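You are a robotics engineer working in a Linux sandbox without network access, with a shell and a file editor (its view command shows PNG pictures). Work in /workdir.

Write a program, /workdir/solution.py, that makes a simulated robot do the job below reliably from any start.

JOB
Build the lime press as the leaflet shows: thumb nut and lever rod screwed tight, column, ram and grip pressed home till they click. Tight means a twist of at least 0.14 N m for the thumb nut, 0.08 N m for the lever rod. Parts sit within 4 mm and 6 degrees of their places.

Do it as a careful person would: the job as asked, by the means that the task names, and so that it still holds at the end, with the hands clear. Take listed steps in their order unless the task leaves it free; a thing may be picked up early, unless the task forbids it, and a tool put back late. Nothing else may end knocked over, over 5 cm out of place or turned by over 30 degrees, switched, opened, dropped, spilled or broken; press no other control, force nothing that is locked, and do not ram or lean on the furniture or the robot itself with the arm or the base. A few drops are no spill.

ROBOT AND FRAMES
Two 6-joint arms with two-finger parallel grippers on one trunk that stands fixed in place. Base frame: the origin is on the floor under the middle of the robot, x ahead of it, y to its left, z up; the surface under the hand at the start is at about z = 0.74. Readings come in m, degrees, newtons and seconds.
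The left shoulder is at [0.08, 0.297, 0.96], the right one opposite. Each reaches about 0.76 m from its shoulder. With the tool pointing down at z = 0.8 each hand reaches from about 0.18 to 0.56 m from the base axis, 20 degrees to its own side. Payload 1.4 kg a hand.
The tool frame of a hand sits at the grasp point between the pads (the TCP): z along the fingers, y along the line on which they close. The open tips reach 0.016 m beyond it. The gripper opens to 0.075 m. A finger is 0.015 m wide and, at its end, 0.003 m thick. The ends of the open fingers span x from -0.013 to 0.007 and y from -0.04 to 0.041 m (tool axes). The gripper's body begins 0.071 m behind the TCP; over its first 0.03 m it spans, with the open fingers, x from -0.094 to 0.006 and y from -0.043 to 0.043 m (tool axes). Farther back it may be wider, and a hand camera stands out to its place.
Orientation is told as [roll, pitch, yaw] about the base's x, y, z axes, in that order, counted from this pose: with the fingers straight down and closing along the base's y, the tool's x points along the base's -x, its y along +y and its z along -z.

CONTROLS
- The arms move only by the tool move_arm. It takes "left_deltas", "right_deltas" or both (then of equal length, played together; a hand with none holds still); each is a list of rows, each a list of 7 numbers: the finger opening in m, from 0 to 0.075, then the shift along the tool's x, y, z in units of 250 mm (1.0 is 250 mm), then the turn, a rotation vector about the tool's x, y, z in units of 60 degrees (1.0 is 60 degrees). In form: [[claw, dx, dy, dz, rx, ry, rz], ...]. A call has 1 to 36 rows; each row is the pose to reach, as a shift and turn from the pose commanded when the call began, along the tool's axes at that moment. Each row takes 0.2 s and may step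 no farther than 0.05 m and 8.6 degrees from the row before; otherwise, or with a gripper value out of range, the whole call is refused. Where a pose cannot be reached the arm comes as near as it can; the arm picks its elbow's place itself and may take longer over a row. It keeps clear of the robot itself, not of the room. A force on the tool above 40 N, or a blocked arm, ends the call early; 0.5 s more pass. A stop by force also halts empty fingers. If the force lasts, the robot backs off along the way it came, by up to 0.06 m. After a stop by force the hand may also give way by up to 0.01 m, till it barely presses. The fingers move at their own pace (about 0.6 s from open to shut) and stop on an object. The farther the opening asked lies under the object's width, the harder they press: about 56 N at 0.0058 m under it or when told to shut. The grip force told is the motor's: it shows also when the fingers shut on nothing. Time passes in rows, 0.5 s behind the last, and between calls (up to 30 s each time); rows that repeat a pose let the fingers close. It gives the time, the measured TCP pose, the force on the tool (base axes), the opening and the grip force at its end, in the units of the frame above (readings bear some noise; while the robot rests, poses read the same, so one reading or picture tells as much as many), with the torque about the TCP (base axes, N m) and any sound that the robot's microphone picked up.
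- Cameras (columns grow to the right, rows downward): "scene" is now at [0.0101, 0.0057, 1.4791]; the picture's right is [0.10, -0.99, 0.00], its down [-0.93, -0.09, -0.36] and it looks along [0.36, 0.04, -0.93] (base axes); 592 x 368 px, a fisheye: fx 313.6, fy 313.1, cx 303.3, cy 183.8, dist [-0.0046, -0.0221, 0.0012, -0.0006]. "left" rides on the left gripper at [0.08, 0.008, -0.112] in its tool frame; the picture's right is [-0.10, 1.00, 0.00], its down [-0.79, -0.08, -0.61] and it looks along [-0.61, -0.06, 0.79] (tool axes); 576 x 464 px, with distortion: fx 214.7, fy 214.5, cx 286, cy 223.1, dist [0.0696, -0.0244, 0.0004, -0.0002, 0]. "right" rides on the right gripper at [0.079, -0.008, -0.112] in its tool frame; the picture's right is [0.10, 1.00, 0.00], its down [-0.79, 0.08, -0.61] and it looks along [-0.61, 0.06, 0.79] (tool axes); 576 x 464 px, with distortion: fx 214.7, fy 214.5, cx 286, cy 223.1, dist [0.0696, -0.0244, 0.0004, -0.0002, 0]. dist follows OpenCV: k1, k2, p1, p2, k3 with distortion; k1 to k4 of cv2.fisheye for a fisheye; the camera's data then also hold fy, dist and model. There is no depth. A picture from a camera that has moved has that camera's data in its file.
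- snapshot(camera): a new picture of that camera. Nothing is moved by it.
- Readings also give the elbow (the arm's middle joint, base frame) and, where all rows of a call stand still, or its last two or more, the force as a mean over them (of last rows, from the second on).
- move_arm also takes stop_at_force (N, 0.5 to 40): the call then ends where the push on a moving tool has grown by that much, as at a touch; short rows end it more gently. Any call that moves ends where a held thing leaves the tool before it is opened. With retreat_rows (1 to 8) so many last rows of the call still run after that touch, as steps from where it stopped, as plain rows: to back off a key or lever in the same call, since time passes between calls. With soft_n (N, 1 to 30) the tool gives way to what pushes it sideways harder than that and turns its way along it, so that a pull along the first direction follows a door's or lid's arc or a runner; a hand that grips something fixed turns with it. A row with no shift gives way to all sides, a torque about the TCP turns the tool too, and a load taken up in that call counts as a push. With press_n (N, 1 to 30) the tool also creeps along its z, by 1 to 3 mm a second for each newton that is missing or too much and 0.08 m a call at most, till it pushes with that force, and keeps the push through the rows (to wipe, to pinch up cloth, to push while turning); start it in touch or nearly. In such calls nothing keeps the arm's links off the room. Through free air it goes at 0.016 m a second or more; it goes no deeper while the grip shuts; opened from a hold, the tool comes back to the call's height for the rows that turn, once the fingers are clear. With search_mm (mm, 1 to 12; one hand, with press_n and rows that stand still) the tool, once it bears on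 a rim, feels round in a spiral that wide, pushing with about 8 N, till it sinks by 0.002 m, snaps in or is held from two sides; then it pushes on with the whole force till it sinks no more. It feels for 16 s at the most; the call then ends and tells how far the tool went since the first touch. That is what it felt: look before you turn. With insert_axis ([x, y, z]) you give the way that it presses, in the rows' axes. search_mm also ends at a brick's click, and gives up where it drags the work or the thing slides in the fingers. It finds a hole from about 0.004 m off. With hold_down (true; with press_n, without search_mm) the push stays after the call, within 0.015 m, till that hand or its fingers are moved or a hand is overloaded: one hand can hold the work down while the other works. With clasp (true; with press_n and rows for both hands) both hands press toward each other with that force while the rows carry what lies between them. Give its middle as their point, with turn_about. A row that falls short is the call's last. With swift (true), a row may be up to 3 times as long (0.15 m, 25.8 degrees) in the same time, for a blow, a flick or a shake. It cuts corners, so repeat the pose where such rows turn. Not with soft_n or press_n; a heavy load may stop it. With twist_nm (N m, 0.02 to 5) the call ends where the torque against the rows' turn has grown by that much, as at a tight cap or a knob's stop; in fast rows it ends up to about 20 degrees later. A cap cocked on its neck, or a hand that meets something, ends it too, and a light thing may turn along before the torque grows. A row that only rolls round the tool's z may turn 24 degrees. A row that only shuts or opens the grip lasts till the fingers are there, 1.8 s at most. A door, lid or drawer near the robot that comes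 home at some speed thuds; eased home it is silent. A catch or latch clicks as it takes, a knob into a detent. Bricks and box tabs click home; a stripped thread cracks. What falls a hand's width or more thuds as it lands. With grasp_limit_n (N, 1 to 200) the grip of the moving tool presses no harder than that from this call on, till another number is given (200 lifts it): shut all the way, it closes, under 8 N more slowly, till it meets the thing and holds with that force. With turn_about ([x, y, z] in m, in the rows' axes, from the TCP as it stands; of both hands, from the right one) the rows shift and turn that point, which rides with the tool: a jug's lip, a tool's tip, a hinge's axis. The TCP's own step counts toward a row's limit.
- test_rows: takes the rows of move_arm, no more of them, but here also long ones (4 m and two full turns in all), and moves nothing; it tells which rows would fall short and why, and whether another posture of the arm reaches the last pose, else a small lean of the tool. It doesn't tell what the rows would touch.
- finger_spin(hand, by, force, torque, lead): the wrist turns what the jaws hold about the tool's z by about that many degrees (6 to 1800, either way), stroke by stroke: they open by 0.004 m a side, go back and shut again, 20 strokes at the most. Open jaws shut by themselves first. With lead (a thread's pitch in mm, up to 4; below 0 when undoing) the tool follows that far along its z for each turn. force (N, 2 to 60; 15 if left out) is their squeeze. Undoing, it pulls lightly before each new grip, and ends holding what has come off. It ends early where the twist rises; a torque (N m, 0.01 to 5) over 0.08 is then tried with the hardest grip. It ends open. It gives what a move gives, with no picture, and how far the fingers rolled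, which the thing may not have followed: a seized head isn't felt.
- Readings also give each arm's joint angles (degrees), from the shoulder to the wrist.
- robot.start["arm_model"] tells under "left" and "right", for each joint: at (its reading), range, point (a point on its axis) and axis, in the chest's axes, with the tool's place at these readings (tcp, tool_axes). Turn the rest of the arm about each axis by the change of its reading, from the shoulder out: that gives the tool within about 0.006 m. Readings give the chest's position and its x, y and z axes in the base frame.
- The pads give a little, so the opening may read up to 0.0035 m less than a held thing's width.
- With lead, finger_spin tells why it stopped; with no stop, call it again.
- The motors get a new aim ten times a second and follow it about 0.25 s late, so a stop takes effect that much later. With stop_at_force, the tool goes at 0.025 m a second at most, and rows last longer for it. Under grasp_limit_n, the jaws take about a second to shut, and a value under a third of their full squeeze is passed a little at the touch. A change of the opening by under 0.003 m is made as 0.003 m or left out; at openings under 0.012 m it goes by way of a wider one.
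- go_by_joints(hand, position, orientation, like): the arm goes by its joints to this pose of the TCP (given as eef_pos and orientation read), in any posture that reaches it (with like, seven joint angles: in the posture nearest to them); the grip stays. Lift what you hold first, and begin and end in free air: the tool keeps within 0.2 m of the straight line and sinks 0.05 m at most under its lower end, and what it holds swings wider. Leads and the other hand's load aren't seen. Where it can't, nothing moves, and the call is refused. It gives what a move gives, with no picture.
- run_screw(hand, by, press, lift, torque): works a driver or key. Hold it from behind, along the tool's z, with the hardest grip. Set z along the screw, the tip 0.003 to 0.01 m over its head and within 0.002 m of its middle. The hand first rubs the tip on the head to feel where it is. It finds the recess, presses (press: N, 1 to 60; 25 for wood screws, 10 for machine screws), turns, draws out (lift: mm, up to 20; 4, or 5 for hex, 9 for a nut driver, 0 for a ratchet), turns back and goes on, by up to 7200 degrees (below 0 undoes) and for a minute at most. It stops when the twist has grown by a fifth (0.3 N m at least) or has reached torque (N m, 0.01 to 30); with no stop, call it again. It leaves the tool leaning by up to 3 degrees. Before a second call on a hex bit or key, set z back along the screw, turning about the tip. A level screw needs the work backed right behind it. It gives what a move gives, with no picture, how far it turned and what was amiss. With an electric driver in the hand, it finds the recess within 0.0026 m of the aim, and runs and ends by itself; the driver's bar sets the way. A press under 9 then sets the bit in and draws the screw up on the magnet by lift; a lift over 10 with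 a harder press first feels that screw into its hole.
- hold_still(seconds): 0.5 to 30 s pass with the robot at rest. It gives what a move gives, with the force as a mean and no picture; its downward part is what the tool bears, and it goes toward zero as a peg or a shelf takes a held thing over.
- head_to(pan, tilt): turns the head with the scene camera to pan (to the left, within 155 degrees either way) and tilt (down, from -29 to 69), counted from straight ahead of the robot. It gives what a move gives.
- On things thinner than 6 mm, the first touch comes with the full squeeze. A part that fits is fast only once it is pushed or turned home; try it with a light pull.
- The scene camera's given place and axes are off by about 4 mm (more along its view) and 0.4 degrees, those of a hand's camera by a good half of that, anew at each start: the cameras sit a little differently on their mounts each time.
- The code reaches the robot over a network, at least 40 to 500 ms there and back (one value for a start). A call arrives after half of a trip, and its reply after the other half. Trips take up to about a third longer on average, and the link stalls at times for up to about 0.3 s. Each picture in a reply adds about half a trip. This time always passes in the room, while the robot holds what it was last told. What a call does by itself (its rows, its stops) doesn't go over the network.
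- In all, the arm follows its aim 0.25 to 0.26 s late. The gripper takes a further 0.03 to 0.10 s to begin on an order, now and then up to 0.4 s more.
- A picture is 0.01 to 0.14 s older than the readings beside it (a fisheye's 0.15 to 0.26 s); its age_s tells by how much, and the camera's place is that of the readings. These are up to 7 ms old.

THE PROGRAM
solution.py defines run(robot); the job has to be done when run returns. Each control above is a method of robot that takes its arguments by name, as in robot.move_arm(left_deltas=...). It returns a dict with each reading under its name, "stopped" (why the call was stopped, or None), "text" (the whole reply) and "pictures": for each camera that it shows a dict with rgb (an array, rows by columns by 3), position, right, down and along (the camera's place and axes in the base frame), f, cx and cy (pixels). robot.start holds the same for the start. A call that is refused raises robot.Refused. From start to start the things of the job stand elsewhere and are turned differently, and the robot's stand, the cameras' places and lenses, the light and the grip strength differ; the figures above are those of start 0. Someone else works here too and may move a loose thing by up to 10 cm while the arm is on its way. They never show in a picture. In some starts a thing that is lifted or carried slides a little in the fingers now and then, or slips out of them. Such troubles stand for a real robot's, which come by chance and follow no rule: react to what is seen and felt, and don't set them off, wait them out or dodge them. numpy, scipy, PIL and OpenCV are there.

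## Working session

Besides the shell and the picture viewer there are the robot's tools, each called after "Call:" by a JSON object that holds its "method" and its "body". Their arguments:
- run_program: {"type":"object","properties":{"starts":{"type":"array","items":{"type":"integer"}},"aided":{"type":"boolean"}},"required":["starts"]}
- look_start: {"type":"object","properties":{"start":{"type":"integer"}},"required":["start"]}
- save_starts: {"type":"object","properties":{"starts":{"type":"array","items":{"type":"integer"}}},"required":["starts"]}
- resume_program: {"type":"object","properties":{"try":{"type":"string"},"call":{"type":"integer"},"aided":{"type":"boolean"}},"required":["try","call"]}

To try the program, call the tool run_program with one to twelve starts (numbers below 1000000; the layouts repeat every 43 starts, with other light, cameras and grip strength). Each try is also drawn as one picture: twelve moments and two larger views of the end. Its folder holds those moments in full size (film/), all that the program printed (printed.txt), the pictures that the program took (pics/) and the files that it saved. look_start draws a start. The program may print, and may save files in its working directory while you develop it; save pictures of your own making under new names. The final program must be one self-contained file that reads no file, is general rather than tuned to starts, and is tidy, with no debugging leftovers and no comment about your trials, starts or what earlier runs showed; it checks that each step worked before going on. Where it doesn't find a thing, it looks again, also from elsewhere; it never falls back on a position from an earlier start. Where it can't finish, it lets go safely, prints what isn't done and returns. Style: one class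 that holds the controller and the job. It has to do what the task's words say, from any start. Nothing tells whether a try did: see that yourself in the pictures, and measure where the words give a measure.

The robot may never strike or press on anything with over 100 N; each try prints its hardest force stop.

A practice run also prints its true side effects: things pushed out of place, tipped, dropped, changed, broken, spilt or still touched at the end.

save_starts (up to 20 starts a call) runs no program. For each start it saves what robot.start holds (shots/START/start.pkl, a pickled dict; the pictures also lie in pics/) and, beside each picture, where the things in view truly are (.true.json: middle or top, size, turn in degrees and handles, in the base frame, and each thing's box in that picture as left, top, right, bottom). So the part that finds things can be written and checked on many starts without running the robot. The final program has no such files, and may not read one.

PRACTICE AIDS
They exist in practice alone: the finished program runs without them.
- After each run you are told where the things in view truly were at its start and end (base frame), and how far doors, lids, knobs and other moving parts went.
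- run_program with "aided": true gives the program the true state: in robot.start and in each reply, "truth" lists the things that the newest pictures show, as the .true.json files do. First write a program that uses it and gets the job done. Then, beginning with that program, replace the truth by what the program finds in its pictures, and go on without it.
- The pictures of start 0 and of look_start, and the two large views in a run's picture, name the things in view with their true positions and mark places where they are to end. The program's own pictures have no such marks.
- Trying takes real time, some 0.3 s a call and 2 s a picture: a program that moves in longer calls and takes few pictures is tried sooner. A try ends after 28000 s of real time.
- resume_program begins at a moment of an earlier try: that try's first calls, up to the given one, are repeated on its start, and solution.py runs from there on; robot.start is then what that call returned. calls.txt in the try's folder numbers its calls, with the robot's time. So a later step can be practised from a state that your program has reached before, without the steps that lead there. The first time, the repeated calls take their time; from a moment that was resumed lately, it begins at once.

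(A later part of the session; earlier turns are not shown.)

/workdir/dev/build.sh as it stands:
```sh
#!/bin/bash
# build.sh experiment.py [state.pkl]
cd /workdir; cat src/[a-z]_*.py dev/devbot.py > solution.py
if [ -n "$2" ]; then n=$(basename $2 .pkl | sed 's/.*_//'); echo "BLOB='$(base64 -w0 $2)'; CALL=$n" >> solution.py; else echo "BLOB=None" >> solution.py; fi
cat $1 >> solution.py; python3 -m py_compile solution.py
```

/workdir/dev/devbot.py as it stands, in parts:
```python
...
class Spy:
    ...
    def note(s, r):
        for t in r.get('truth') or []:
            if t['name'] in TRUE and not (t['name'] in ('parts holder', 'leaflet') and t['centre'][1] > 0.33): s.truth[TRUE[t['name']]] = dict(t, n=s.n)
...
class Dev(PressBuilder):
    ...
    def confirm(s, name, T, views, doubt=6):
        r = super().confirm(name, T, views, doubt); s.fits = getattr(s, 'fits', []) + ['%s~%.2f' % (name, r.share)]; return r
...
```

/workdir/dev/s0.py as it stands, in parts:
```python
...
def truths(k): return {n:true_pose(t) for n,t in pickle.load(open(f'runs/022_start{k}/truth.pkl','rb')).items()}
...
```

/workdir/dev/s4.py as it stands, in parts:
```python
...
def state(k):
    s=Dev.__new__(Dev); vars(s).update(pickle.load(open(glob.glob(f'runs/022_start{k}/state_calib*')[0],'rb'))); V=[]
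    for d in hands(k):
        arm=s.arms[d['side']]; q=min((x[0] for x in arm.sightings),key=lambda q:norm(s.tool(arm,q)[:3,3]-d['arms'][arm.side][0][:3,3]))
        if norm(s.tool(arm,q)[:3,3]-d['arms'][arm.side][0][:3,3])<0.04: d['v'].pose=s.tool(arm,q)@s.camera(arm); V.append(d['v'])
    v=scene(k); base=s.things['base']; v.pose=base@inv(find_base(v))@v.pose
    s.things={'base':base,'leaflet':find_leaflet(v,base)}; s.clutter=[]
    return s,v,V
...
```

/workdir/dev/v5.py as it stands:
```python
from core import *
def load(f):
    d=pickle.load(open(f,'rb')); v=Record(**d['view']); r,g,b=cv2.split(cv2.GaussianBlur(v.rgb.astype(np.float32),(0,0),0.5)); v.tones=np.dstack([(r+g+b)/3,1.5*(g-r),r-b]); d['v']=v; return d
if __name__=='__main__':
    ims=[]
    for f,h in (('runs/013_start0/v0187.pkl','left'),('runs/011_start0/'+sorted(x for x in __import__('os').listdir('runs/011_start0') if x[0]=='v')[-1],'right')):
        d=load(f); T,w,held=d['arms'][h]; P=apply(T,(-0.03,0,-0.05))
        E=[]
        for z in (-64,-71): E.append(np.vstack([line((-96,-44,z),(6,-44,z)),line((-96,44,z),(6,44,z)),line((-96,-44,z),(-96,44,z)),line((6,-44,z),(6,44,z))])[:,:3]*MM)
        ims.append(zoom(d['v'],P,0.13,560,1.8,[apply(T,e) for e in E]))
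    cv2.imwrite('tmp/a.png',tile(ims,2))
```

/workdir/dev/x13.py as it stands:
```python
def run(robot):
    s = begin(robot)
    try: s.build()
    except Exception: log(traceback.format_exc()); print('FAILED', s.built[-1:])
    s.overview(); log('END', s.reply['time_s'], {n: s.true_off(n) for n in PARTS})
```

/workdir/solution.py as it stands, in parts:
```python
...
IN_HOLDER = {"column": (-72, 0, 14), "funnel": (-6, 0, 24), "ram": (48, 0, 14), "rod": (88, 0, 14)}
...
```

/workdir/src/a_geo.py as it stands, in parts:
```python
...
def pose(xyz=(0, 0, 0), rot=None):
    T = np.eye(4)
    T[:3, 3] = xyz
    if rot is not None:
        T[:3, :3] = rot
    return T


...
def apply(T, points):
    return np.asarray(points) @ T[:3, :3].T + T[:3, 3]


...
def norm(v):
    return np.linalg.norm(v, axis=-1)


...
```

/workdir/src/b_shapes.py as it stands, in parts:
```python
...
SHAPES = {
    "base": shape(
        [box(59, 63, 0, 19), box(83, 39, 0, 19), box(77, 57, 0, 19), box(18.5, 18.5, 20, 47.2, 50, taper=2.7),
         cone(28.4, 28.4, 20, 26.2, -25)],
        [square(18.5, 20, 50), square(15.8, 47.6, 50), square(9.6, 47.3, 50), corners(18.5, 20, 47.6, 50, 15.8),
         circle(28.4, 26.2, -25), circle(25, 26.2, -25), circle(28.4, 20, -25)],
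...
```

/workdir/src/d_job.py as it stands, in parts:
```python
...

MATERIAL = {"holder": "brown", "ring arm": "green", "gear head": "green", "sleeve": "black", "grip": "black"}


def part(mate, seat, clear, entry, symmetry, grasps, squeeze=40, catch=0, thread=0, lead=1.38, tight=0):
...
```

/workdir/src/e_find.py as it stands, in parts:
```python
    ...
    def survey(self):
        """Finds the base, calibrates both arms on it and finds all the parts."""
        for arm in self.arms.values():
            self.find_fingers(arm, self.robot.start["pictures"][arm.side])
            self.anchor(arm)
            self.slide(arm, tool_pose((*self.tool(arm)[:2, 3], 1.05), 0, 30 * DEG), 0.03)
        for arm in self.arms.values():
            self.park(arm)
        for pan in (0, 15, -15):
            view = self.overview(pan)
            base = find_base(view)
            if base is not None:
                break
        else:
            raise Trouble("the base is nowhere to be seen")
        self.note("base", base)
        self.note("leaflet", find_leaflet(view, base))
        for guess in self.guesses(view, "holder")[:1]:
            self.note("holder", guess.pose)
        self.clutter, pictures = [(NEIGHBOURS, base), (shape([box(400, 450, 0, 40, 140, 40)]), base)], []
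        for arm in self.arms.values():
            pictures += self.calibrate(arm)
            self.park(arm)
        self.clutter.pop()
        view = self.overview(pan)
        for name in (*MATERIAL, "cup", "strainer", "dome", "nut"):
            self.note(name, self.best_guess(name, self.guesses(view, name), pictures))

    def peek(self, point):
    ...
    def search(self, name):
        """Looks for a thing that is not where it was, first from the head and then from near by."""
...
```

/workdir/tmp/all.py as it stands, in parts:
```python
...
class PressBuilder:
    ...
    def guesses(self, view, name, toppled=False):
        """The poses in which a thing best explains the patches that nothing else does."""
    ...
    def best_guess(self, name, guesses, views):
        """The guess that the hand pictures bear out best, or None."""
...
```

```bash
cd /workdir; sed -n 250,460p src/e_job.py; cat dev/s0.py dev/p5.py dev/core.py
```

```text
        self.slide(arm, hover, 0.004)
        self.settle(arm, hover, (hover @ arm.held.pose)[:3, 3], 0.5 * MM)
        self.drive(arm, np.linspace(arm.q, self.dipped(arm.q, self.height(arm) - entry + 4.5 * MM), 5)[1:])

    def stir(self, arm, aside, radius, force=2.5):
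        """Spirals out and back with a light push, so that a part that stands on a rim finds the opening."""
        tool = shifted(self.over_seat(arm, min(PARTS[arm.held.name].entry, self.height(arm))), aside)
        turn = np.linspace(0, 1, 28)[1:]
        reach = radius * np.minimum(0.3 + turn, 6 * (1 - turn))
        path = self.solve(arm, np.array([shifted(tool, r * np.array([np.cos(a), np.sin(a), 0]))
                                         for r, a in zip(reach, 6 * np.pi * turn)]))
        self.drive(arm, path, self.push(arm, force))

    def enter(self, arm):
        """Feels the held part into the mouth of its mate."""
        spec = PARTS[arm.held.name]
        for attempt in range(7):
            aside = np.r_[self.random.normal(0, 0.4 * MM * max(0, attempt - 1), 2), 0]
            self.probe(arm, aside)
            if spec.entry - self.height(arm) > 3.2 * MM and spec.entry > 0.012:
                return
            self.stir(arm, aside, (3 + min(attempt, 2)) * MM)
            if spec.entry - self.height(arm) > 7 * MM:
                return
            trim = arm.trim
            self.sight_load(arm, touching=True)
            if spec.entry - self.height(arm) > 2.5 * MM:
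                return
            arm.trim = trim
            self.slide(arm, self.over_seat(arm, spec.entry + 6 * MM), 0.004)
            self.sight_load(arm)
        raise Trouble(f"the {arm.held.name} does not find its way in")

    def bring(self, arm):
        """Carries the held part over its mate and measures both."""
        spec = PARTS[arm.held.name]
        self.travel(arm, self.over_seat(arm, spec.clear + 0.025))
        self.slide(arm, self.over_seat(arm, spec.clear + 0.009), 0.005, learn=True)
        self.watch(self.other(arm), apply(self.seat(arm.held.name), (spec.clear + 0.01) * UP))
        self.sight_load(arm)
        if spec.clear > spec.entry:
            self.slide(arm, self.over_seat(arm, spec.entry + 0.006), 0.005)

    def lower(self, arm):
        """Slides the entered part down to its seat, its catch or its thread, rocking it where it sticks."""
        spec, force = PARTS[arm.held.name], 1.5
        rest = spec.catch + spec.thread
        for _ in range(14):
            height = self.height(arm)
            if height < rest + 1.5 * MM:
                return
            if force > 7:
                self.stir(arm, 0, 2.5 * MM, 4)
                self.sight_load(arm, touching=True)
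                force = 3
                continue
            goal = max(rest, height - 0.03)
            self.slide(arm, self.over_seat(arm, goal), 0.006, push=self.push(arm, force))
            force += min(3, 0.5 * max(0, self.height(arm) - goal) / MM)
        raise Trouble(f"the {arm.held.name} does not slide down")

    def click(self, arm):
        """Presses the held part home, harder each time, till it snaps in."""
        self.set_fingers(arm, 0.0, grasp_limit_n=200)
        for force in (9, 14, 19, 24, 30):
            if self.snapped:
                break
            self.press(arm, force)
        self.press(arm, 0)
        if not self.snapped:
            raise Trouble(f"the {arm.held.name} does not click")

    # -------------------------------------------------------------- screwing

    def swung(self, arm, angles, height):
        """Joint angles with the held part over its seat, turned about its axis by each of these angles."""
        seat = self.seat(arm.held.name)
        return self.solve(arm, np.array([seat @ upright(0, 0, height, a) @ inv(arm.held.pose) for a in angles]))

    def swing_room(self, arm):
        """How far the hand can turn with the part to either side."""
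        angles = np.arange(-150, 151, 5) * DEG
        q = self.swung(arm, angles, 0.002)
        good = leeway(q) > 7 * DEG
        good[good] = self.clearance(arm, q[good], arm.held.width + 0.013, without=["column", "gear head"]) > 0.006
        middle = len(angles) // 2
        below, above = np.argmin(np.r_[good[middle - 1::-1], False]), np.argmin(np.r_[good[middle + 1:], False])
        return angles[middle - below], angles[middle + above]

    def turn_of(self, arm):
        return yaw_of(inv(self.seat(arm.held.name)) @ self.tool(arm) @ arm.held.pose)

    def swing(self, arm, goal, height, force=0):
        """Turns the hand about the part's axis; gives the twist that is left against tightening."""
        start = self.turn_of(arm)
        path = self.swung(arm, np.linspace(start, goal, 2 + int(abs(goal - start) / (6.5 * DEG)))[1:], height)
        self.drive(arm, path, np.array([self.push(arm, force, q) for q in path]))
        return self.reply[arm.side + "_moment"][2] - IDLE_TWIST

    def regrip(self, arm, angle, height, squeeze, exact=False):
        """Lets go of a screw, turns back and takes it anew."""
        self.set_fingers(arm, arm.held.width + 0.013)
        self.swing(arm, angle, height - MM)
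        goal = self.tool(arm, self.swung(arm, [angle], height)[0])
        if exact or norm(self.tool(arm)[:3, 3] - goal[:3, 3]) > 2.5 * MM:
            bias = arm.bias.copy()
            self.settle(arm, goal, within=MM)
            arm.bias = bias
        self.set_fingers(arm, 0.0, grasp_limit_n=squeeze)
        if abs(self.width(arm) - arm.held.width) > 3.5 * MM:
            raise Trouble(f"the fingers lost the {arm.held.name}")

    def screw(self, arm):
        """Runs the entered part down its thread stroke by stroke and tightens it."""
        spec = PARTS[arm.held.name]
        low, high = self.swing_room(arm)
        left = spec.thread
        while left > -3 * spec.lead:
            left -= (self.turn_of(arm) - low) / (2 * np.pi) * spec.lead
            resisted = self.swing(arm, low, max(left, 0), 1.5) > 0.9 * spec.tight
            if resisted:
                self.regrip(arm, min(high, low + 30 * DEG), max(left, 0), 200, exact=True)
                start = self.turn_of(arm)
                if any(self.swing(arm, start - k * DEG, max(left, 0)) > 2 * spec.tight for k in range(2, 20, 2)):
                    return
            self.regrip(arm, high, max(left, 0), 25)
        raise Trouble(f"the {arm.held.name} does not get tight")

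    # -------------------------------------------------------------- building

    def is_seated(self, arm, name):
        """Measures a part that was let go on the press and tells whether it sits in its place."""
        spec, seat = PARTS[name], self.seat(name)
        for _ in range(3):
            cameras, frame = self.cameras(arm), self.things[name]
            doubts = {name: spread(np.array([1.5, 1.5, 2.5]), np.array([3.5, 3.5, 1 if spec.symmetry else 0.01]))}
            if self.measure(cameras, [self.look(camera) for camera in cameras], frame, doubts)[name]:
                off = inv(seat) @ self.things[name]
                return norm(apply(off, SHAPES[name].middle) - SHAPES[name].middle) < 3 * MM and tilt_of(off) < 4.5 * DEG
            self.watch(self.other(arm), apply(seat, SHAPES[name].middle))
        return False

    def fit_in(self, arm):
        """Brings the held part into its seat, makes it fast if it clicks or screws, and lets go."""
        spec = PARTS[arm.held.name]
        if not self.is_entered(arm):
            self.snapped = False
            self.bring(arm)
            self.enter(arm)
        self.lower(arm)
        if spec.catch:
            self.click(arm)
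        if spec.thread:
            self.screw(arm)
        self.release(arm, 0.05)

    def recover(self, arm):
        """Brings an arm into a safe state after trouble."""
        if arm.held:
            self.set_fingers(arm, 0.0, grasp_limit_n=PARTS[arm.held.name].squeeze)
        if arm.held and self.width(arm) < arm.held.width / 2:
            if self.is_entered(arm):
                self.things[arm.held.name] = self.tool(arm) @ arm.held.pose
            self.set_fingers(arm, min(OPEN, arm.held.width + 0.018))
            arm.held = None
        if arm.held and self.is_entered(arm):
            self.sight_load(arm, touching=True)
        elif self.clearance(arm, arm.q[None], load=self.load(arm))[0] < 0.012:
            self.slide(arm, shifted(self.tool(arm), 0.045 * UP))

    def persist(self, step, *arguments):
        """Tries a step several times, putting things in order after each failure."""
        for tries_left in range(5, -1, -1):
            try:
                return step(*arguments)
            except Trouble as trouble:
                print("Trouble:", trouble)
                for arm in self.arms.values():
                    with contextlib.suppress(Trouble):
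                        self.recover(arm)
                if not tries_left:
                    raise

    def install(self, name):
        arm = next((arm for arm in self.arms.values() if arm.held), None) or self.fetch(name)
        self.fit_in(arm)
        if not self.is_seated(arm, name) and not (PARTS[name].catch or PARTS[name].thread):
            raise Trouble(f"the {name} does not sit in its place")
        self.built.append(name)

    def build(self):
        self.survey()
        for name in PARTS:
            if name in self.things and name not in self.racked:
                self.persist(self.fetch, name, True)
        for name in PARTS:
            self.persist(self.install, name)
        for arm in self.arms.values():
            self.park(arm)
from v5 import *
import os
exec(open('dev/devbot.py').read().split('class Spy')[0])
KS=(1,2,3,5,8,9,12,13,14,16,17,19)
def scene(k,i=0): return make_view(pickle.load(open(f'runs/022_start{k}/scene{i}.pkl','rb'))['pictures']['scene'])
def truths(k): return {n:true_pose(t) for n,t in pickle.load(open(f'runs/022_start{k}/truth.pkl','rb')).items()}
def hands(k): return [load(f) for f in sorted(glob.glob(f'runs/022_start{k}/v*.pkl'))]
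def flat(rgb): return np.ascontiguousarray(np.clip(rgb,0,255).astype(np.uint8)[::-1,::-1,::-1])
if __name__=='__main__':
    cv2.imwrite('tmp/a.png',tile([label(np.ascontiguousarray(scene(k).rgb[...,::-1]),k) for k in (2,9,13,19)],2))
"""offline plans on surveyed layouts"""
from s4 import *
def world(k):
    f=f'tmp/world{k}.pkl'
    if os.path.exists(f): things=pickle.load(open(f,'rb')); s=Dev.__new__(Dev); vars(s).update(pickle.load(open(glob.glob(f'runs/022_start{k}/state_calib*')[0],'rb'))); s.things=things; s.racked=list(IN_HOLDER)
    else:
        s,v,V=state(k); s.racked=list(IN_HOLDER)
        for name in (*MATERIAL,'cup','strainer','dome','nut'): s.note(name,s.best_guess(name,s.guesses(v,name),V))
        pickle.dump(s.things,open(f,'wb'))
    s.clutter=[(NEIGHBOURS,s.things['base'])]; s.reply={'left_gripper_width':.075,'right_gripper_width':.075}; return s
def plans(s):
    out=[]
    for n in PARTS:
        if n in s.things and n not in s.racked:
            b=s.plan(n,True)
            if b: s.things[n]=b.stop; out.append('early:'+n)
    for n in PARTS:
        if n in s.things:
            try:
                b=s.plan(n); out.append('%s%d%s%.0f'%(b.arm.side[0],b.take.pitch,'/' if b.stop is None else '*',b.score))
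            except Trouble: out.append('--%s--'%n)
        else: out.append('?'+n)
        s.things[n]=s.seat(n); s.built.append(n)
    return out
if __name__=='__main__':
  for k in map(int,sys.argv[1:]):
    s=world(k); print('%2d'%k,' '.join('%-6s'%o for o in plans(s)),flush=True)
"""loads the src files into one namespace"""
import glob,pickle,sys,time
_src=''.join(open(_f).read() for _f in sorted(glob.glob('/workdir/src/[a-z]_*.py'))); open('/workdir/tmp/all.py','w').write(_src); exec(compile(_src,'/workdir/tmp/all.py','exec'))
np.set_printoptions(precision=3,suppress=True,linewidth=200)
def tile(ims,n):
    h=max(i.shape[0] for i in ims); w=max(i.shape[1] for i in ims)
    ims=[np.pad(i,((0,h-i.shape[0]),(0,w-i.shape[1]),(0,0))) for i in ims]
    while len(ims)%n: ims.append(ims[0]*0)
    return np.vstack([np.hstack(ims[i:i+n]) for i in range(0,len(ims),n)])
def label(im,t,y=14):
    cv2.putText(im,str(t),(3,y),cv2.FONT_HERSHEY_SIMPLEX,0.45,(255,0,255),1,cv2.LINE_AA); return im
def zoom(view,P,half,n=300,gain=1.2,edges=(),mask=False):
    """virtual upright view aimed at P with edge points drawn"""
    c=view.pose[:3,3]; z=np.array(P)-c; D=norm(z); z=z/D
    x=np.cross(z,UP) if abs(z[2])<0.97 else view.pose[:3,0]*(1 if view.fisheye else -1); x=x-z*(x@z); x/=norm(x); y=np.cross(z,x)
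    a,b=np.meshgrid(*[((np.arange(n)+.5)/n*2-1)*half]*2)
    m=project(view,apply(inv(view.pose),P+a[...,None]*x+b[...,None]*y)).astype(np.float32)
    im=np.clip(cv2.remap(np.ascontiguousarray(view.rgb[...,::-1]),m,None,cv2.INTER_CUBIC)*gain,0,255).astype(np.uint8)
    if mask:
        f=cv2.remap(view.free,m,None,cv2.INTER_NEAREST); im[cv2.Canny(f*255,50,100)>0]=(255,255,0)
    for E,col in zip(edges,((255,0,255),(0,255,255),(0,0,255),(255,128,0))):
        v=E[:,:3]-c; u=np.stack([v@x,v@y],1)/(v@z)[:,None]*D/half*n/2+n/2-0.5
        for p in u: cv2.circle(im,tuple(np.round(p*8).astype(int)),5,col,-1,cv2.LINE_AA,3)
    return im
def read_pose(r,h): return pose(r[h+'_eef_pos'],Rotation.from_euler('xyz',r[h+'_orientation'],degrees=True).as_matrix()@np.diag([-1.,1,-1]))
import json
def truth_file(s,cam='scene'):
    T=json.load(open(f'/workdir/shots/{s}/pics/000_{cam}.true.json')); return [v for v in T.values() if isinstance(v,list)][0]
```

```bash
cd /workdir; export OMP_NUM_THREADS=1 OPENBLAS_NUM_THREADS=1; cat dev/s4.py; cat dev/v5.py dev/v7.py; ls tmp | head -50; cd /workdir; python3 dev/s4.py 2 2>&1 | tail
```

```text
from s0 import *
exec(open('dev/devbot.py').read().replace("open('log.txt', 'w')","open('/dev/null','w')"))
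def state(k):
    s=Dev.__new__(Dev); vars(s).update(pickle.load(open(glob.glob(f'runs/022_start{k}/state_calib*')[0],'rb'))); V=[]
    for d in hands(k):
        arm=s.arms[d['side']]; q=min((x[0] for x in arm.sightings),key=lambda q:norm(s.tool(arm,q)[:3,3]-d['arms'][arm.side][0][:3,3]))
        if norm(s.tool(arm,q)[:3,3]-d['arms'][arm.side][0][:3,3])<0.04: d['v'].pose=s.tool(arm,q)@s.camera(arm); V.append(d['v'])
    v=scene(k); base=s.things['base']; v.pose=base@inv(find_base(v))@v.pose
    s.things={'base':base,'leaflet':find_leaflet(v,base)}; s.clutter=[]
    return s,v,V
if __name__=='__main__':
  for k in map(int,sys.argv[1:]):
    s,v,V=state(k); TT=truths(k); print('start',k)
    for name in ('holder','ring arm','gear head','sleeve','grip','cup','strainer','dome','nut'):
        t=time.process_time(); G=s.guesses(v,name,False)
        for g in G: s.confirm(g,V)
        G.sort(key=lambda g:-g.share-0.3*g.overlap); out=''
        for g in G[:2]:
            m=apply(g.pose,SHAPES[name].middle); near=min(TT,key=lambda n:norm((apply(TT[n],SHAPES[n].middle)-m)[:2])+(n in IN_HOLDER)); e=norm((apply(TT[near],SHAPES[near].middle)-m)[:2])*1e3
            ang=np.arccos(np.clip(g.pose[:3,2]@TT[near][:3,2],-1,1)) if name=='grip' else wrap(yaw_of(g.pose)-yaw_of(TT[near]),np.pi/2 if name=='sleeve' else 2*np.pi)*(name in MATERIAL)
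            out+=' | %s %.0fmm %.0fd o%.2f s%.2f'%('OK' if near==name else near[:5],e,ang/DEG,g.overlap,g.share)
        g=G[0]; bad=not out.startswith(' | OK') or int(out.split()[2][:-2])>2 or g.share<0.38 or (name!='grip' and abs(int(out.split()[3][:-1]))>3) or (len(G)>1 and name=='grip' and G[1].share>g.share-0.05)
        if bad: print('  %-9s %.1fs'%(name,time.process_time()-t),out,np.round(g.shares,2))
        s.things[name]=G[0].pose
        if name=='holder':
            s.things['holder']=H=G[0].pose; s.things.update({n:H@pose(np.array(at)*MM) for n,at in IN_HOLDER.items()})
from core import *
def load(f):
    d=pickle.load(open(f,'rb')); v=Record(**d['view']); r,g,b=cv2.split(cv2.GaussianBlur(v.rgb.astype(np.float32),(0,0),0.5)); v.tones=np.dstack([(r+g+b)/3,1.5*(g-r),r-b]); d['v']=v; return d
if __name__=='__main__':
    ims=[]
    for f,h in (('runs/013_start0/v0187.pkl','left'),('runs/011_start0/'+sorted(x for x in __import__('os').listdir('runs/011_start0') if x[0]=='v')[-1],'right')):
        d=load(f); T,w,held=d['arms'][h]; P=apply(T,(-0.03,0,-0.05))
        E=[]
        for z in (-64,-71): E.append(np.vstack([line((-96,-44,z),(6,-44,z)),line((-96,44,z),(6,44,z)),line((-96,-44,z),(-96,44,z)),line((6,-44,z),(6,44,z))])[:,:3]*MM)
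        ims.append(zoom(d['v'],P,0.13,560,1.8,[apply(T,e) for e in E]))
    cv2.imwrite('tmp/a.png',tile(ims,2))
from v5 import *
def show(run,n,name,half=0.05,size=380,gain=1.5,draw=True):
    d=load(f'runs/{run}_start0/v{n:04d}.pkl'); v=d['v']
    T=d['things'].get(name)
    for h,(tool,w,held) in d['arms'].items():
        if held and held['name']==name: T=tool@held['pose']
    E=visible_edges(v,[(SHAPES[name],T)],[(SHAPES[k],P) for k,P in d['things'].items() if k!=name])
    return label(zoom(v,apply(T,SHAPES[name].middle),half,size,gain,[E] if draw else []),f'{run} {n} {name}')
if __name__=='__main__':
    a=sys.argv[1:]; draw=a[0]!='-'; a=a[0 if draw else 1:]
    cv2.imwrite('tmp/a.png',tile([show(x.split(':')[0],int(x.split(':')[1]),x.split(':')[2].replace('_',' '),*map(float,x.split(':')[3:]),draw=draw) for x in a],4))
a.png
all.py
b.png
camfits.pkl
m0.png
m12.png
m18.png
m6.png
o1
o2
world1.pkl
world12.pkl
world13.pkl
world14.pkl
world16.pkl
world17.pkl
world19.pkl
world2.pkl
world3.pkl
world5.pkl
world8.pkl
world9.pkl
  File "/workdir/dev/s4.py", line 15, in <module>
    t=time.process_time(); G=s.guesses(v,name,False)
                             ~~~~~~~~~^^^^^^^^^^^^^^
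  File "/workdir/tmp/all.py", line 1176, in guesses
    shown = open_table(view, base, [*self.bodies(set(self.things) - self.group(name)), (TRUNK, np.eye(4))])
                                                                    ~~~~~~~~~~^^^^^^
  File "/workdir/tmp/all.py", line 1223, in group
    return {name, *self.racked} if name == "holder" else {name}
                   ^^^^^^^^^^^
AttributeError: 'Dev' object has no attribute 'racked'
```

```bash
cd /workdir; export OMP_NUM_THREADS=1 OPENBLAS_NUM_THREADS=1; cat > dev/s5.py <<'E'
from s4 import *
for k in map(int,sys.argv[1:]):
    s,v,V=state(k); s.racked=list(IN_HOLDER); TT=truths(k); out=[]
    for name in (*MATERIAL,'cup','strainer','dome','nut'):
        G=s.guesses(v,name); T=s.best_guess(name,G,V); s.note(name,T)
        e=None if T is None or name not in TT else norm((apply(T,SHAPES[name].middle)-apply(TT[name],SHAPES[name].middle))[:2])*1e3
        out.append('%s %s'%(name,'--' if e is None else '%.0f'%e))
        if T is None:
            for g in G: print('   ',name,g.overlap,g.pose[:3,3],s.confirm(name,g.pose,V).share, TT[name][:3,3])
    print(k,out)
E
python3 dev/s5.py 2
```

```text
    dome 0.588235287572368 [ 0.39 -0.31  0.74] 0.25587715415357476 [ 0.39 -0.3   0.74]
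2 ['holder 1', 'ring arm 1', 'gear head 1', 'sleeve 7', 'grip 3', 'cup 1', 'strainer 1', 'dome --', 'nut 0']
```

```bash
cd /workdir; python3 - <<'E'
p='src/e_find.py'; s=open(p).read()
s=s.replace('''        for name in (*MATERIAL, "cup", "strainer", "dome", "nut"):
            self.note(name, self.best_guess(name, self.guesses(view, name), pictures))
''','''        for name in LOOSE:
            self.note(name, self.best_guess(name, self.guesses(view, name), pictures))
        for name in LOOSE:
            if name not in self.things:
                self.search(name)
''')
open(p,'w').write(s)
p='src/d_job.py'; s=open(p).read()
s=s.replace('''"sleeve": "black", "grip": "black"}
''','''"sleeve": "black", "grip": "black"}
LOOSE = (*MATERIAL, "cup", "strainer", "dome", "nut")
''')
open(p,'w').write(s)
E
sed -i 's/f.runs\/{run}_start0\/v{n:04d}.pkl./f"runs\/{run}\/v{n:04d}.pkl"/' dev/v7.py; grep -n "runs" dev/v7.py; mkdir -p bak; cp -r src bak/src_023; dev/build.sh dev/x13.py
```

```text
3:    d=load(f"runs/{run}/v{n:04d}.pkl"); v=d['v']
```

Call:
{"method": "run_program", "body": {"starts": [0,1,2,3], "aided": true}}

```text
start 0: the program ran to its end; ended at 787 s after 384 calls; force stops 0; side effects: none; picture: runs/023_start0/film.png
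truly, at the start (base frame, m): juice cup middle [0.267, 0.058, 0.767], turned -174.0 degrees; ring arm middle [0.465, 0.171, 0.757], turned 47.0 degrees; funnel middle [0.46, -0.33, 0.784], turned -94.0 degrees; strainer cone middle [0.299, 0.305, 0.752], turned 76.0 degrees; pressing dome middle [0.222, -0.294, 0.76], turned 103.0 degrees; spacer sleeve middle [0.22, 0.182, 0.759], turned 22.0 degrees; gear head middle [0.452, 0.318, 0.756], turned -138.0 degrees; square column middle [0.464, -0.264, 0.853], turned -94.0 degrees; thumb nut middle [0.434, -0.185, 0.749], turned -33.0 degrees; ram middle [0.456, -0.384, 0.797], turned -94.0 degrees; lever rod middle [0.453, -0.424, 0.803], turned -94.0 degrees; lever grip middle [0.305, -0.304, 0.752], turned -88.0 degrees; parts holder middle [0.459, -0.336, 0.767], turned -94.0 degrees; crank middle [0.449, 0.518, 0.762], turned -82.0 degrees; leaflet middle [0.681, 0.079, 0.873], turned -86.0 degrees; steel comb middle [0.549, 0.503, 0.781], turned -90.0 degrees
truly, at the end (base frame, m): juice cup middle [0.369, -0.07, 0.787], turned 48.0 degrees; ring arm middle [0.399, -0.071, 0.857], turned -89.0 degrees; funnel middle [0.37, -0.071, 0.841], turned 42.0 degrees; strainer cone middle [0.299, 0.305, 0.752], turned 76.0 degrees; pressing dome middle [0.222, -0.294, 0.76], turned 103.0 degrees; spacer sleeve middle [0.22, 0.182, 0.759], turned 22.0 degrees; gear head middle [0.452, 0.318, 0.756], turned -138.0 degrees; square column middle [0.445, -0.07, 0.859], turned -90.0 degrees; thumb nut middle [0.434, -0.185, 0.749], turned -33.0 degrees; ram middle [0.456, -0.384, 0.797], turned -93.0 degrees; lever rod middle [0.453, -0.424, 0.803], turned -93.0 degrees; lever grip middle [0.305, -0.304, 0.752],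 turned -88.0 degrees; press base middle [0.395, -0.07, 0.764], turned -90.0 degrees; parts holder middle [0.458, -0.336, 0.767], turned -93.0 degrees; leaflet middle [0.681, 0.079, 0.873], turned -86.0 degrees
Trouble: the funnel does not sit in its place
Trouble: the funnel does not sit in its place
Trouble: the funnel does not sit in its place
Trouble: the funnel does not sit in its place
Trouble: the funnel does not sit in its place
Trouble: the funnel does not sit in its place
FAILED ['ring arm']

start 1: the program ran to its end; ended at 314 s after 105 calls; force stops 0; side effects: none; picture: runs/023_start1/film.png
truly, at the start (base frame, m): juice cup middle [0.234, 0.205, 0.767], turned 20.0 degrees; ring arm middle [0.493, 0.327, 0.757], turned 16.0 degrees; funnel middle [0.412, -0.144, 0.784], turned -109.0 degrees; strainer cone middle [0.266, 0.351, 0.752], turned -40.0 degrees; pressing dome middle [0.295, -0.154, 0.76], turned -21.0 degrees; spacer sleeve middle [0.278, 0.434, 0.759], turned 136.0 degrees; gear head middle [0.374, 0.406, 0.756], turned -19.0 degrees; square column middle [0.433, -0.082, 0.853], turned -109.0 degrees; thumb nut middle [0.53, -0.039, 0.749], turned -128.0 degrees; ram middle [0.395, -0.196, 0.797], turned -109.0 degrees; lever rod middle [0.382, -0.234, 0.803], turned -109.0 degrees; lever grip middle [0.22, -0.035, 0.752], turned 33.0 degrees; parts holder middle [0.41, -0.15, 0.767], turned -109.0 degrees; press base middle [0.395, 0.13, 0.764], turned -90.0 degrees; crank middle [0.449, 0.718, 0.762], turned -82.0 degrees; steel comb middle [0.549, 0.703, 0.781], turned -90.0 degrees
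truly, at the end (base frame, m): juice cup middle [0.234, 0.205, 0.767], turned 20.0 degrees; ring arm middle [0.493, 0.327, 0.757], turned 16.0 degrees; funnel middle [0.452, -0.037, 0.784], turned -90.0 degrees; strainer cone middle [0.266, 0.351, 0.752], turned -40.0 degrees; pressing dome middle [0.295, -0.154, 0.76], turned -21.0 degrees; spacer sleeve middle [0.278, 0.434, 0.759], turned 136.0 degrees; gear head middle [0.374, 0.406, 0.756], turned -19.0 degrees; square column middle [0.437, 0.124, 0.798], turned 90.0 degrees; thumb nut middle [0.53, -0.039, 0.749], turned -128.0 degrees; ram middle [0.453, -0.092, 0.797], turned -89.0 degrees; lever rod middle [0.454, -0.132, 0.803], turned -87.0 degrees; lever grip middle [0.22, -0.035, 0.752], turned 33.0 degrees; crank middle [0.449, 0.718, 0.762], turned -82.0 degrees
Trouble: the left arm fell short: stopped in row 1 (left hand): the held thing left the tool; the commanded pose is now the measured one
Trouble: the column is not where it was
Trouble: neither hand can bring the column to its place
Trouble: neither hand can bring the column to its place
Trouble: neither hand can bring the column to its place
Trouble: neither hand can bring the column to its place
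FAILED []

start 2: the program ran to its end; ended at 505 s after 279 calls; force stops 0; side effects: lp funnel is still touched; picture: runs/023_start2/film.png
truly, at the start (base frame, m): juice cup middle [0.301, -0.065, 0.767], turned -22.0 degrees; ring arm middle [0.298, 0.159, 0.757], turned -167.0 degrees; funnel middle [0.509, -0.318, 0.784], turned -94.0 degrees; strainer cone middle [0.299, 0.035, 0.752], turned -71.0 degrees; pressing dome middle [0.388, -0.305, 0.76], turned 80.0 degrees; spacer sleeve middle [0.35, 0.298, 0.759], turned 86.0 degrees; gear head middle [0.473, 0.148, 0.756], turned -164.0 degrees; square column middle [0.514, -0.252, 0.853], turned -94.0 degrees; thumb nut middle [0.302, -0.141, 0.749], turned -48.0 degrees; ram middle [0.505, -0.372, 0.797], turned -94.0 degrees; lever rod middle [0.502, -0.412, 0.803], turned -94.0 degrees; lever grip middle [0.281, -0.416, 0.752], turned -137.0 degrees; press base middle [0.445, -0.07, 0.764], turned -90.0 degrees; parts holder middle [0.509, -0.324, 0.767], turned -94.0 degrees
truly, at the end (base frame, m): juice cup middle [0.419, -0.07, 0.787], turned -142.0 degrees; ring arm middle [0.449, -0.069, 0.856], turned -90.0 degrees; funnel middle [0.426, -0.067, 0.851], turned -1.0 degrees; strainer cone middle [0.299, 0.035, 0.752], turned -71.0 degrees; pressing dome middle [0.388, -0.305, 0.76], turned 80.0 degrees; spacer sleeve middle [0.35, 0.298, 0.759], turned 86.0 degrees; gear head middle [0.473, 0.148, 0.756], turned -164.0 degrees; square column middle [0.495, -0.07, 0.859], turned -90.0 degrees; thumb nut middle [0.302, -0.141, 0.749], turned -48.0 degrees; lever grip middle [0.281, -0.416, 0.752], turned -137.0 degrees; press base middle [0.445, -0.07, 0.764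], turned -90.0 degrees; parts holder middle [0.507, -0.324, 0.767], turned -94.0 degrees; leaflet middle [0.718, -0.075, 0.873], turned -96.0 degrees
solution.py:53: RuntimeWarning: overflow encountered in matmul
  return pose(-T[:3, :3].T @ T[:3, 3], T[:3, :3].T)
solution.py:102: RuntimeWarning: invalid value encountered in matmul
  return frame @ twist(step) @ inv(frame) @ T
solution.py:1113: RuntimeWarning: invalid value encountered in matmul
  arm.trim = arm.trim @ nudged(np.eye(4), inv(self.tool(arm)) @ frame, step)
solution.py:479: RuntimeWarning: invalid value encountered in cast
  u, v = project(view, points).round().astype(int).T
Trouble: the funnel does not find its way in
FAILED ['ring arm']

start 3: the program ran to its end; ended at 245 s after 104 calls; force stops 0; side effects: none; picture: runs/023_start3/film.png
truly, at the start (base frame, m): juice cup middle [0.227, 0.092, 0.767], turned -64.0 degrees; ring arm middle [0.306, 0.488, 0.757], turned -160.0 degrees; funnel middle [0.461, -0.063, 0.784], turned -102.0 degrees; strainer cone middle [0.255, 0.321, 0.752], turned -150.0 degrees; pressing dome middle [0.316, -0.069, 0.76], turned 171.0 degrees; spacer sleeve middle [0.207, 0.233, 0.759], turned 63.0 degrees; gear head middle [0.494, 0.36, 0.756], turned 35.0 degrees; square column middle [0.474, 0.002, 0.853], turned -102.0 degrees; thumb nut middle [0.438, -0.217, 0.749], turned 24.0 degrees; ram middle [0.45, -0.116, 0.797], turned -102.0 degrees; lever rod middle [0.442, -0.155, 0.803], turned -102.0 degrees; lever grip middle [0.252, -0.169, 0.752], turned 95.0 degrees; press base middle [0.395, 0.13, 0.764], turned -90.0 degrees; parts holder middle [0.46, -0.069, 0.767], turned -102.0 degrees
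truly, at the end (base frame, m): juice cup middle [0.227, 0.092, 0.767], turned -64.0 degrees; ring arm middle [0.306, 0.488, 0.757], turned -160.0 degrees; funnel middle [0.459, -0.062, 0.784], turned -101.0 degrees; strainer cone middle [0.255, 0.321, 0.752], turned -150.0 degrees; spacer sleeve middle [0.207, 0.233, 0.759], turned 63.0 degrees; gear head middle [0.494, 0.36, 0.756], turned 35.0 degrees; square column middle [0.445, 0.13, 0.859], turned -90.0 degrees; thumb nut middle [0.438, -0.217, 0.749], turned 24.0 degrees; ram middle [0.449, -0.115, 0.797], turned -101.0 degrees; lever rod middle [0.442, -0.154, 0.803], turned -101.0 degrees; lever grip middle [0.252, -0.169, 0.752], turned 95.0 degrees; press base middle [0.395, 0.13, 0.764], turned -90.0 degrees; parts holder middle [0.458, -0.068, 0.767], turned -101.0 degrees; crank middle [0.449, 0.718, 0.762], turned -82.0 degrees; leaflet middle [0.669, 0.109, 0.873], turned -91.0 degrees
Trouble: the right arm fell short: a pose was out of reach
Trouble: the right arm fell short: a pose was out of reach
Trouble: the right arm fell short: a pose was out of reach
Trouble: the right arm fell short: a pose was out of reach
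Trouble: the right arm fell short: a pose was out of reach
Trouble: the right arm fell short: a pose was out of reach
FAILED ['column']
```

```bash
cd /workdir; cut -c1-260 runs/023_start0/log.txt | head -90
```

```text
survey {'holder': '[0.5 -0.9 0.0]old', 'ring arm': '[0.4 0.7 -0.0]', 'gear head': '[0.0 0.7 -0.0]', 'sleeve': '[-1.8 0.8 -0.0]', 'grip': '[-0.2 -0.6 -0.4]', 'cup': '[-0.4 -0.6 -0.0]', 'strainer': '[-0.9 0.7 0.5]', 'dome': '[-0.1 -1.0 -0.0]', 'nut': '[-0.0 0.1 
== state survey 42 t 132.5
--- column  right (0, 25, 0) score 6.0 stop None cpu 0.1 t 132.5
   part 44 column error [0.5 -1.1 0.0] -> [1.0 -0.4 0.0] holder~0.45 column 0.52/294
   load 58  est [-0.5 -1.4 38.2 0.1 -0.7 -0.1] true [-2.0 -1.0 38.0] yaw 0 tilt 1 column 0.59/277 column 0.62/278 base 0.64/255 column 0.59/277 base 0.50/252 column 0.45/196
   probe 69 [-2.2 -0.3 27.0 0.2 0.4 0.0] F [-2.6, -0.9, -2.8] w 0.0177
   stir 70 [-0.5 -0.9 25.3 -0.4 0.1 -0.1] F [3.4, 2.1, -0.6] w 0.0177
   load 72 touch est [-0.4 -0.8 25.6 -0.3 0.1 -0.1] true [0.0 0.0 25.0] yaw 0 tilt 1 column 0.58/262 column 0.59/262 base 0.62/285 column 0.58/262 base 0.53/479 column 0.40/181
   load 75  est [5.0 4.2 38.8 0.6 -0.6 0.2] true [4.0 4.0 38.0] yaw 0 tilt 1 column 0.59/278 column 0.60/277 base 0.62/267 column 0.60/278 base 0.52/253 column 0.51/268
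   probe 80 [-1.2 -0.4 29.2 0.2 0.1 -0.3] F [-0.2, -1.3, -0.2] w 0.0177
   stir 81 [-5.0 -1.3 28.0 -0.2 0.6 0.1] F [2.3, 1.2, -0.7] w 0.0177
   load 83 touch est [-4.0 -1.3 28.5 -0.1 0.3 0.1] true [-4.0 0.0 28.0] yaw 0 tilt 1 column 0.60/277 column 0.56/277 base 0.64/276 column 0.60/278 base 0.53/483 column 0.45/193
   load 86  est [5.3 2.6 43.5 0.4 -0.9 0.3] true [3.0 3.0 43.0] yaw 0 tilt 1 column 0.62/277 column 0.63/278 base 0.61/267 column 0.62/277 base 0.52/252 column 0.52/262
   probe 96 [2.1 1.0 27.7 0.0 -0.3 -0.3] F [-1.1, -0.8, -0.1] w 0.0177
   stir 97 [-3.9 -0.9 26.0 -0.4 0.7 0.3] F [4.3, 2.6, 1.9] w 0.0177
   load 99 touch est [-1.1 -1.5 25.6 -0.5 -0.4 0.2] true [-2.0 0.0 26.0] yaw 0 tilt 1 column 0.59/262 column 0.58/277 base 0.64/288 column 0.58/261 base 0.53/481 column 0.44/181
   load 102  est [3.5 5.3 39.4 0.7 -0.9 0.5] true [1.0 5.0 39.0] yaw 0 tilt 1 column 0.61/278 column 0.58/277 base 0.63/256 column 0.62/277 base 0.54/253 column 0.50/265
   probe 113 [-0.2 -0.2 26.5 -0.1 -0.1 0.1] F [-2.2, 0.4, -0.5] w 0.0177
   stir 114 [-1.7 -0.9 25.1 -0.4 0.1 0.2] F [0.3, -0.4, -0.8] w 0.0177
   load 116 touch est [-0.3 -1.0 25.2 -0.3 -0.2 0.1] true [-1.0 1.0 25.0] yaw 0 tilt 1 column 0.59/262 column 0.59/262 base 0.63/294 column 0.59/261 base 0.19/480 column 0.40/258
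== state columnin 116 t 258.4
   lowered 117 [0.3 0.3 4.5 -0.3 0.0 0.1] F [1.1, 0.8, -0.1] w 0.0177 [0.0 1.0 5.0] yaw 0 tilt 1
   press 9 120 [-0.7 -1.1 0.3 -0.5 0.4 -0.0] F [-0.4, -0.3, 3.2] w 0.0175
   press 14 121 [-1.3 -1.2 -0.8 -0.6 0.6 0.0] F [-3.5, -2.6, 8.7] w 0.0175
   >> 122 ['heard: snap']
   press 19 122 [-2.4 -1.6 -2.4 -0.7 0.8 0.0] F [-3.3, -3.7, 14.0] w 0.0175
   press 0 123 [-0.3 -0.3 0.1 -0.4 0.3 0.0] F [-3.1, -2.8, -2.3] w 0.0175
   seated column True [-1.6 -0.1 -0.8 0.4 1.8 -0.1] true [0.0 0.0 -0.0] yaw 0 tilt 0 base 0.59/234 column 0.59/245 base 0.00/0 column 0.00/0
== state column 127 t 273.9
--- cup  right (0, 35, 0) score 5.7 stop None cpu 0.3 t 273.9
   part 131 cup error [-0.4 -0.6 -0.0] -> [-0.1 -0.2 -0.0] cup~0.51
   load 147  est [-1.7 -3.1 12.6 -0.8 -0.1 -0.1] true [-2.0 -3.0 13.0] yaw 138 tilt 1 cup 0.62/118 cup 0.62/118 press 0.65/416 cup 0.62/118 press 0.45/296 cup 0.38/126
   probe 158 [-0.8 -0.3 2.2 -0.1 0.1 0.3] F [0.3, -0.4, 0.9] w 0.0513
   stir 159 [-0.6 -0.4 -0.2 -0.3 0.3 0.1] F [-1.3, -2.0, 0.7] w 0.0513
   load 161 touch est [-1.5 -0.2 0.5 -0.6 0.1 0.3] true [-1.0 0.0 0.0] yaw 138 tilt 1 cup 0.70/76 cup 0.70/75 press 0.66/405 cup 0.66/76 press 0.46/284 cup 0.44/83
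== state cupin 161 t 351.6
   lowered 161 [-1.5 -0.2 0.5 -0.6 0.1 0.3] F [-1.3, -2.0, 0.7] w 0.0513 [-1.0 0.0 0.0] yaw 138 tilt 1
   seated cup True [-1.9 -0.3 0.6 0.3 -0.0 0.3] true [-1.0 0.0 0.0] yaw 138 tilt 0 press 0.65/257 cup 0.70/128 press 0.48/278 cup 0.46/128
== state cup 166 t 357.3
--- ring arm  left (0, 45, 270) score 2.8 stop None cpu 0.1 t 357.3
   part 170 ring arm error [0.4 0.7 -0.0] -> [1.4 1.6 -0.0] ring arm~0.53
   load 181  est [5.7 -2.8 122.2 0.7 3.3 -0.5] true [5.0 -2.0 123.0] yaw 0 tilt 3 ring arm 0.48/343 ring arm 0.49/343 press 0.34/313 ring arm 0.48/343 press 0.67/139 ring arm 0.50/316
   probe 193 [2.3 0.5 98.9 0.8 2.0 0.4] F [-4.3, 2.5, -1.4] w 0.0316
== state ring armin 193 t 423.2
   lowered 197 [1.6 -0.1 0.5 0.6 1.7 -0.1] F [1.3, -0.1, 3.1] w 0.0316 [0.0 0.0 1.0] yaw 0 tilt 1
   seated ring arm True [1.1 -1.2 1.3 0.5 -0.2 -1.0] true [0.0 0.0 -1.0] yaw 0 tilt 1 press 0.33/269 ring arm 0.54/365 press 0.66/49 ring arm 0.60/108
== state ring arm 202 t 435.8
--- funnel  right (0, 25, 0) score 4.5 stop None cpu 0.3 t 435.8
   part 206 funnel error [1.5 -0.5 -0.0] -> [-0.3 -0.6 -0.2] holder~0.46 funnel 0.51/168
   load 218  est [-0.1 0.9 39.4 1.5 -2.1 -1.0] true [0.0 2.0 39.0] yaw 71 tilt 4 funnel 0.51/139 funnel 0.55/136 press 0.61/420 funnel 0.51/139 ring arm 0.56/199 press 0.42/351 funnel 0.45/186 ring arm 0.47/387
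   probe 221 [-1.1 -1.7 4.5 -0.1 -0.4 -0.5] F [0.4, 1.2, 0.5] w 0.0571
   stir 222 [-1.6 -1.8 1.4 0.0 -0.4 -0.7] F [-1.3, -2.4, 0.2] w 0.0571
== state funnelin 222 t 490.4
   lowered 224 [-0.9 -1.6 0.8 -0.1 -0.7 -0.4] F [-0.5, 0.1, 7.1] w 0.0571 [0.0 -1.0 1.0] yaw 72 tilt 2
   seated funnel False [-2.2 -2.3 3.7 0.4 -1.8 -0.4] true [0.0 -1.0 0.0] yaw 72 tilt 1 press 0.54/369 funnel 0.63/137 press 0.43/336 funnel 0.22/156
!!! trouble 229 the funnel does not sit in its place
== state trouble 229 t 497.4
--- funnel  right (0, 25, 0) score 3.8 stop None cpu 0.3 t 497.4
   part 232 funnel error [-2.8 -1.4 3.7] -> [-3.1 -0.6 3.7] funnel~0.66
   load 243  est [-0.1 -0.6 33.2 0.4 0.2 -0.7] true [1.0 1.0 33.0] yaw 72 tilt 1 funnel 0.52/145 funnel 0.53/145 press 0.59/420 funnel 0.53/145 ring arm 0.59/216 press 0.40/348 funnel 0.45/195 ring arm 0.49/378
   probe 254 [-1.7 -2.6 5.3 -0.1 -0.1 -0.4] F [-0.8, -0.1, 1.2] w 0.0569
   stir 255 [-2.1 -1.7 0.4 0.0 -0.0 -0.5] F [-0.8, -2.3, -0.5] w 0.0569
== state funnelin 255 t 548.9
   lowered 255 [-2.1 -1.7 0.4 0.0 -0.0 -0.5] F [-0.8, -2.3, -0.5] w 0.0569 [0.0 0.0 0.0] yaw 72 tilt 1
   seated funnel False [-3.4 -2.3 3.7 0.1 -0.9 -0.5] true [0.0 0.0 0.0] yaw 71 tilt 1 press 0.53/376 funnel 0.58/137 press 0.42/334 funnel 0.19/157
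!!! trouble 260 the funnel does not sit in its place
== state trouble 260 t 553.2
--- funnel  right (0, 25, 0) score 3.8 stop None cpu 0.3 t 553.2
   part 263 funnel error [-3.7 -2.3 3.7] -> [-3.5 -1.6 3.7] funnel~0.61
   load 274  est [0.7 -1.7 32.7 0.4 -0.1 -0.4] true [2.0 0.0 32.0] yaw 72 tilt 1 funnel 0.50/142 funnel 0.53/144 press 0.61/418 funnel 0.51/142 ring arm 0.58/216 press 0.42/345 funnel 0.43/194 ring arm 0.49/382
   probe 283 [-1.7 -1.2 6.4 0.4 -0.6 -0.6] F [-0.6, -0.3, 1.1] w 0.0569
   stir 284 [-2.6 -2.6 1.9 -0.0 -0.3 -0.7] F [-1.7, -2.0, -0.9] w 0.0569
== state funnelin 284 t 602.2
   lowered 285 [-2.0 -1.8 -0.2 -0.0 -0.4 -0.6] F [1.2, 0.4, 3.0] w 0.0569 [0.0 0.0 0.0] yaw 71 tilt 1
   seated funnel False [-2.4 -2.8 3.3 -0.8 -2.1 -0.6] true [0.0 0.0 0.0] yaw 71 tilt 1 press 0.56/372 funnel 0.60/138 press 0.44/500 funnel 0.24/159
!!! trouble 290 the funnel does not sit in its place
== state trouble 290 t 607.8
--- funnel  right (0, 25, 0) score 3.7 stop None cpu 0.3 t 607.8
   part 293 funnel error [-3.1 -2.6 3.3] -> [-2.8 -1.8 3.3] funnel~0.58
   load 306  est [1.3 -0.1 34.1 1.4 0.3 -0.7] true [3.0 1.0 34.0] yaw 71 tilt 2 funnel 0.50/143 funnel 0.51/145 press 0.58/420 funnel 0.51/143 ring arm 0.59/208 press 0.40/348 funnel 0.40/193 ring arm 0.52/387
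   probe 314 [1.0 -0.2 10.1 0.4 -1.3 -0.6] F [-3.9, -3.8, 2.4] w 0.0569
   stir 315 [-2.7 -4.3 3.8 -0.3 -0.2 -1.1] F [-0.9, -2.0, -0.6] w 0.0569
   load 317 touch est [-3.1 -4.3 3.9 -0.2 -1.1 -1.4] true [0.0 -3.0 3.0] yaw 71 tilt 3 funnel 0.58/106 funnel 0.59/105 press 0.65/400 funnel 0.53/109 ring arm 0.54/231 press 0.44/348 funnel 0.32/124 ring arm 0.39/305
== state funnelin 317 t 658.5
   lowered 318 [-1.1 -2.5 0.1 0.3 -0.1 0.7] F [-3.9, -2.0, 2.5] w 0.0569 [1.0 -1.0 0.0] yaw 73 tilt 1
   seated funnel False [-1.8 -2.6 3.1 0.2 -1.2 0.7] true [1.0 -1.0 0.0] yaw 73 tilt 1 press 0.46/373 funnel 0.60/137 press 0.41/495 funnel 0.27/164
!!! trouble 323 the funnel does not sit in its place
== state trouble 323 t 665.7
--- funnel  right (0, 25, 0) score 3.8 stop None cpu 0.3 t 665.7
   part 326 funnel error [-3.2 -1.7 3.1] -> [-3.4 1.2 3.1] funnel~0.62
```

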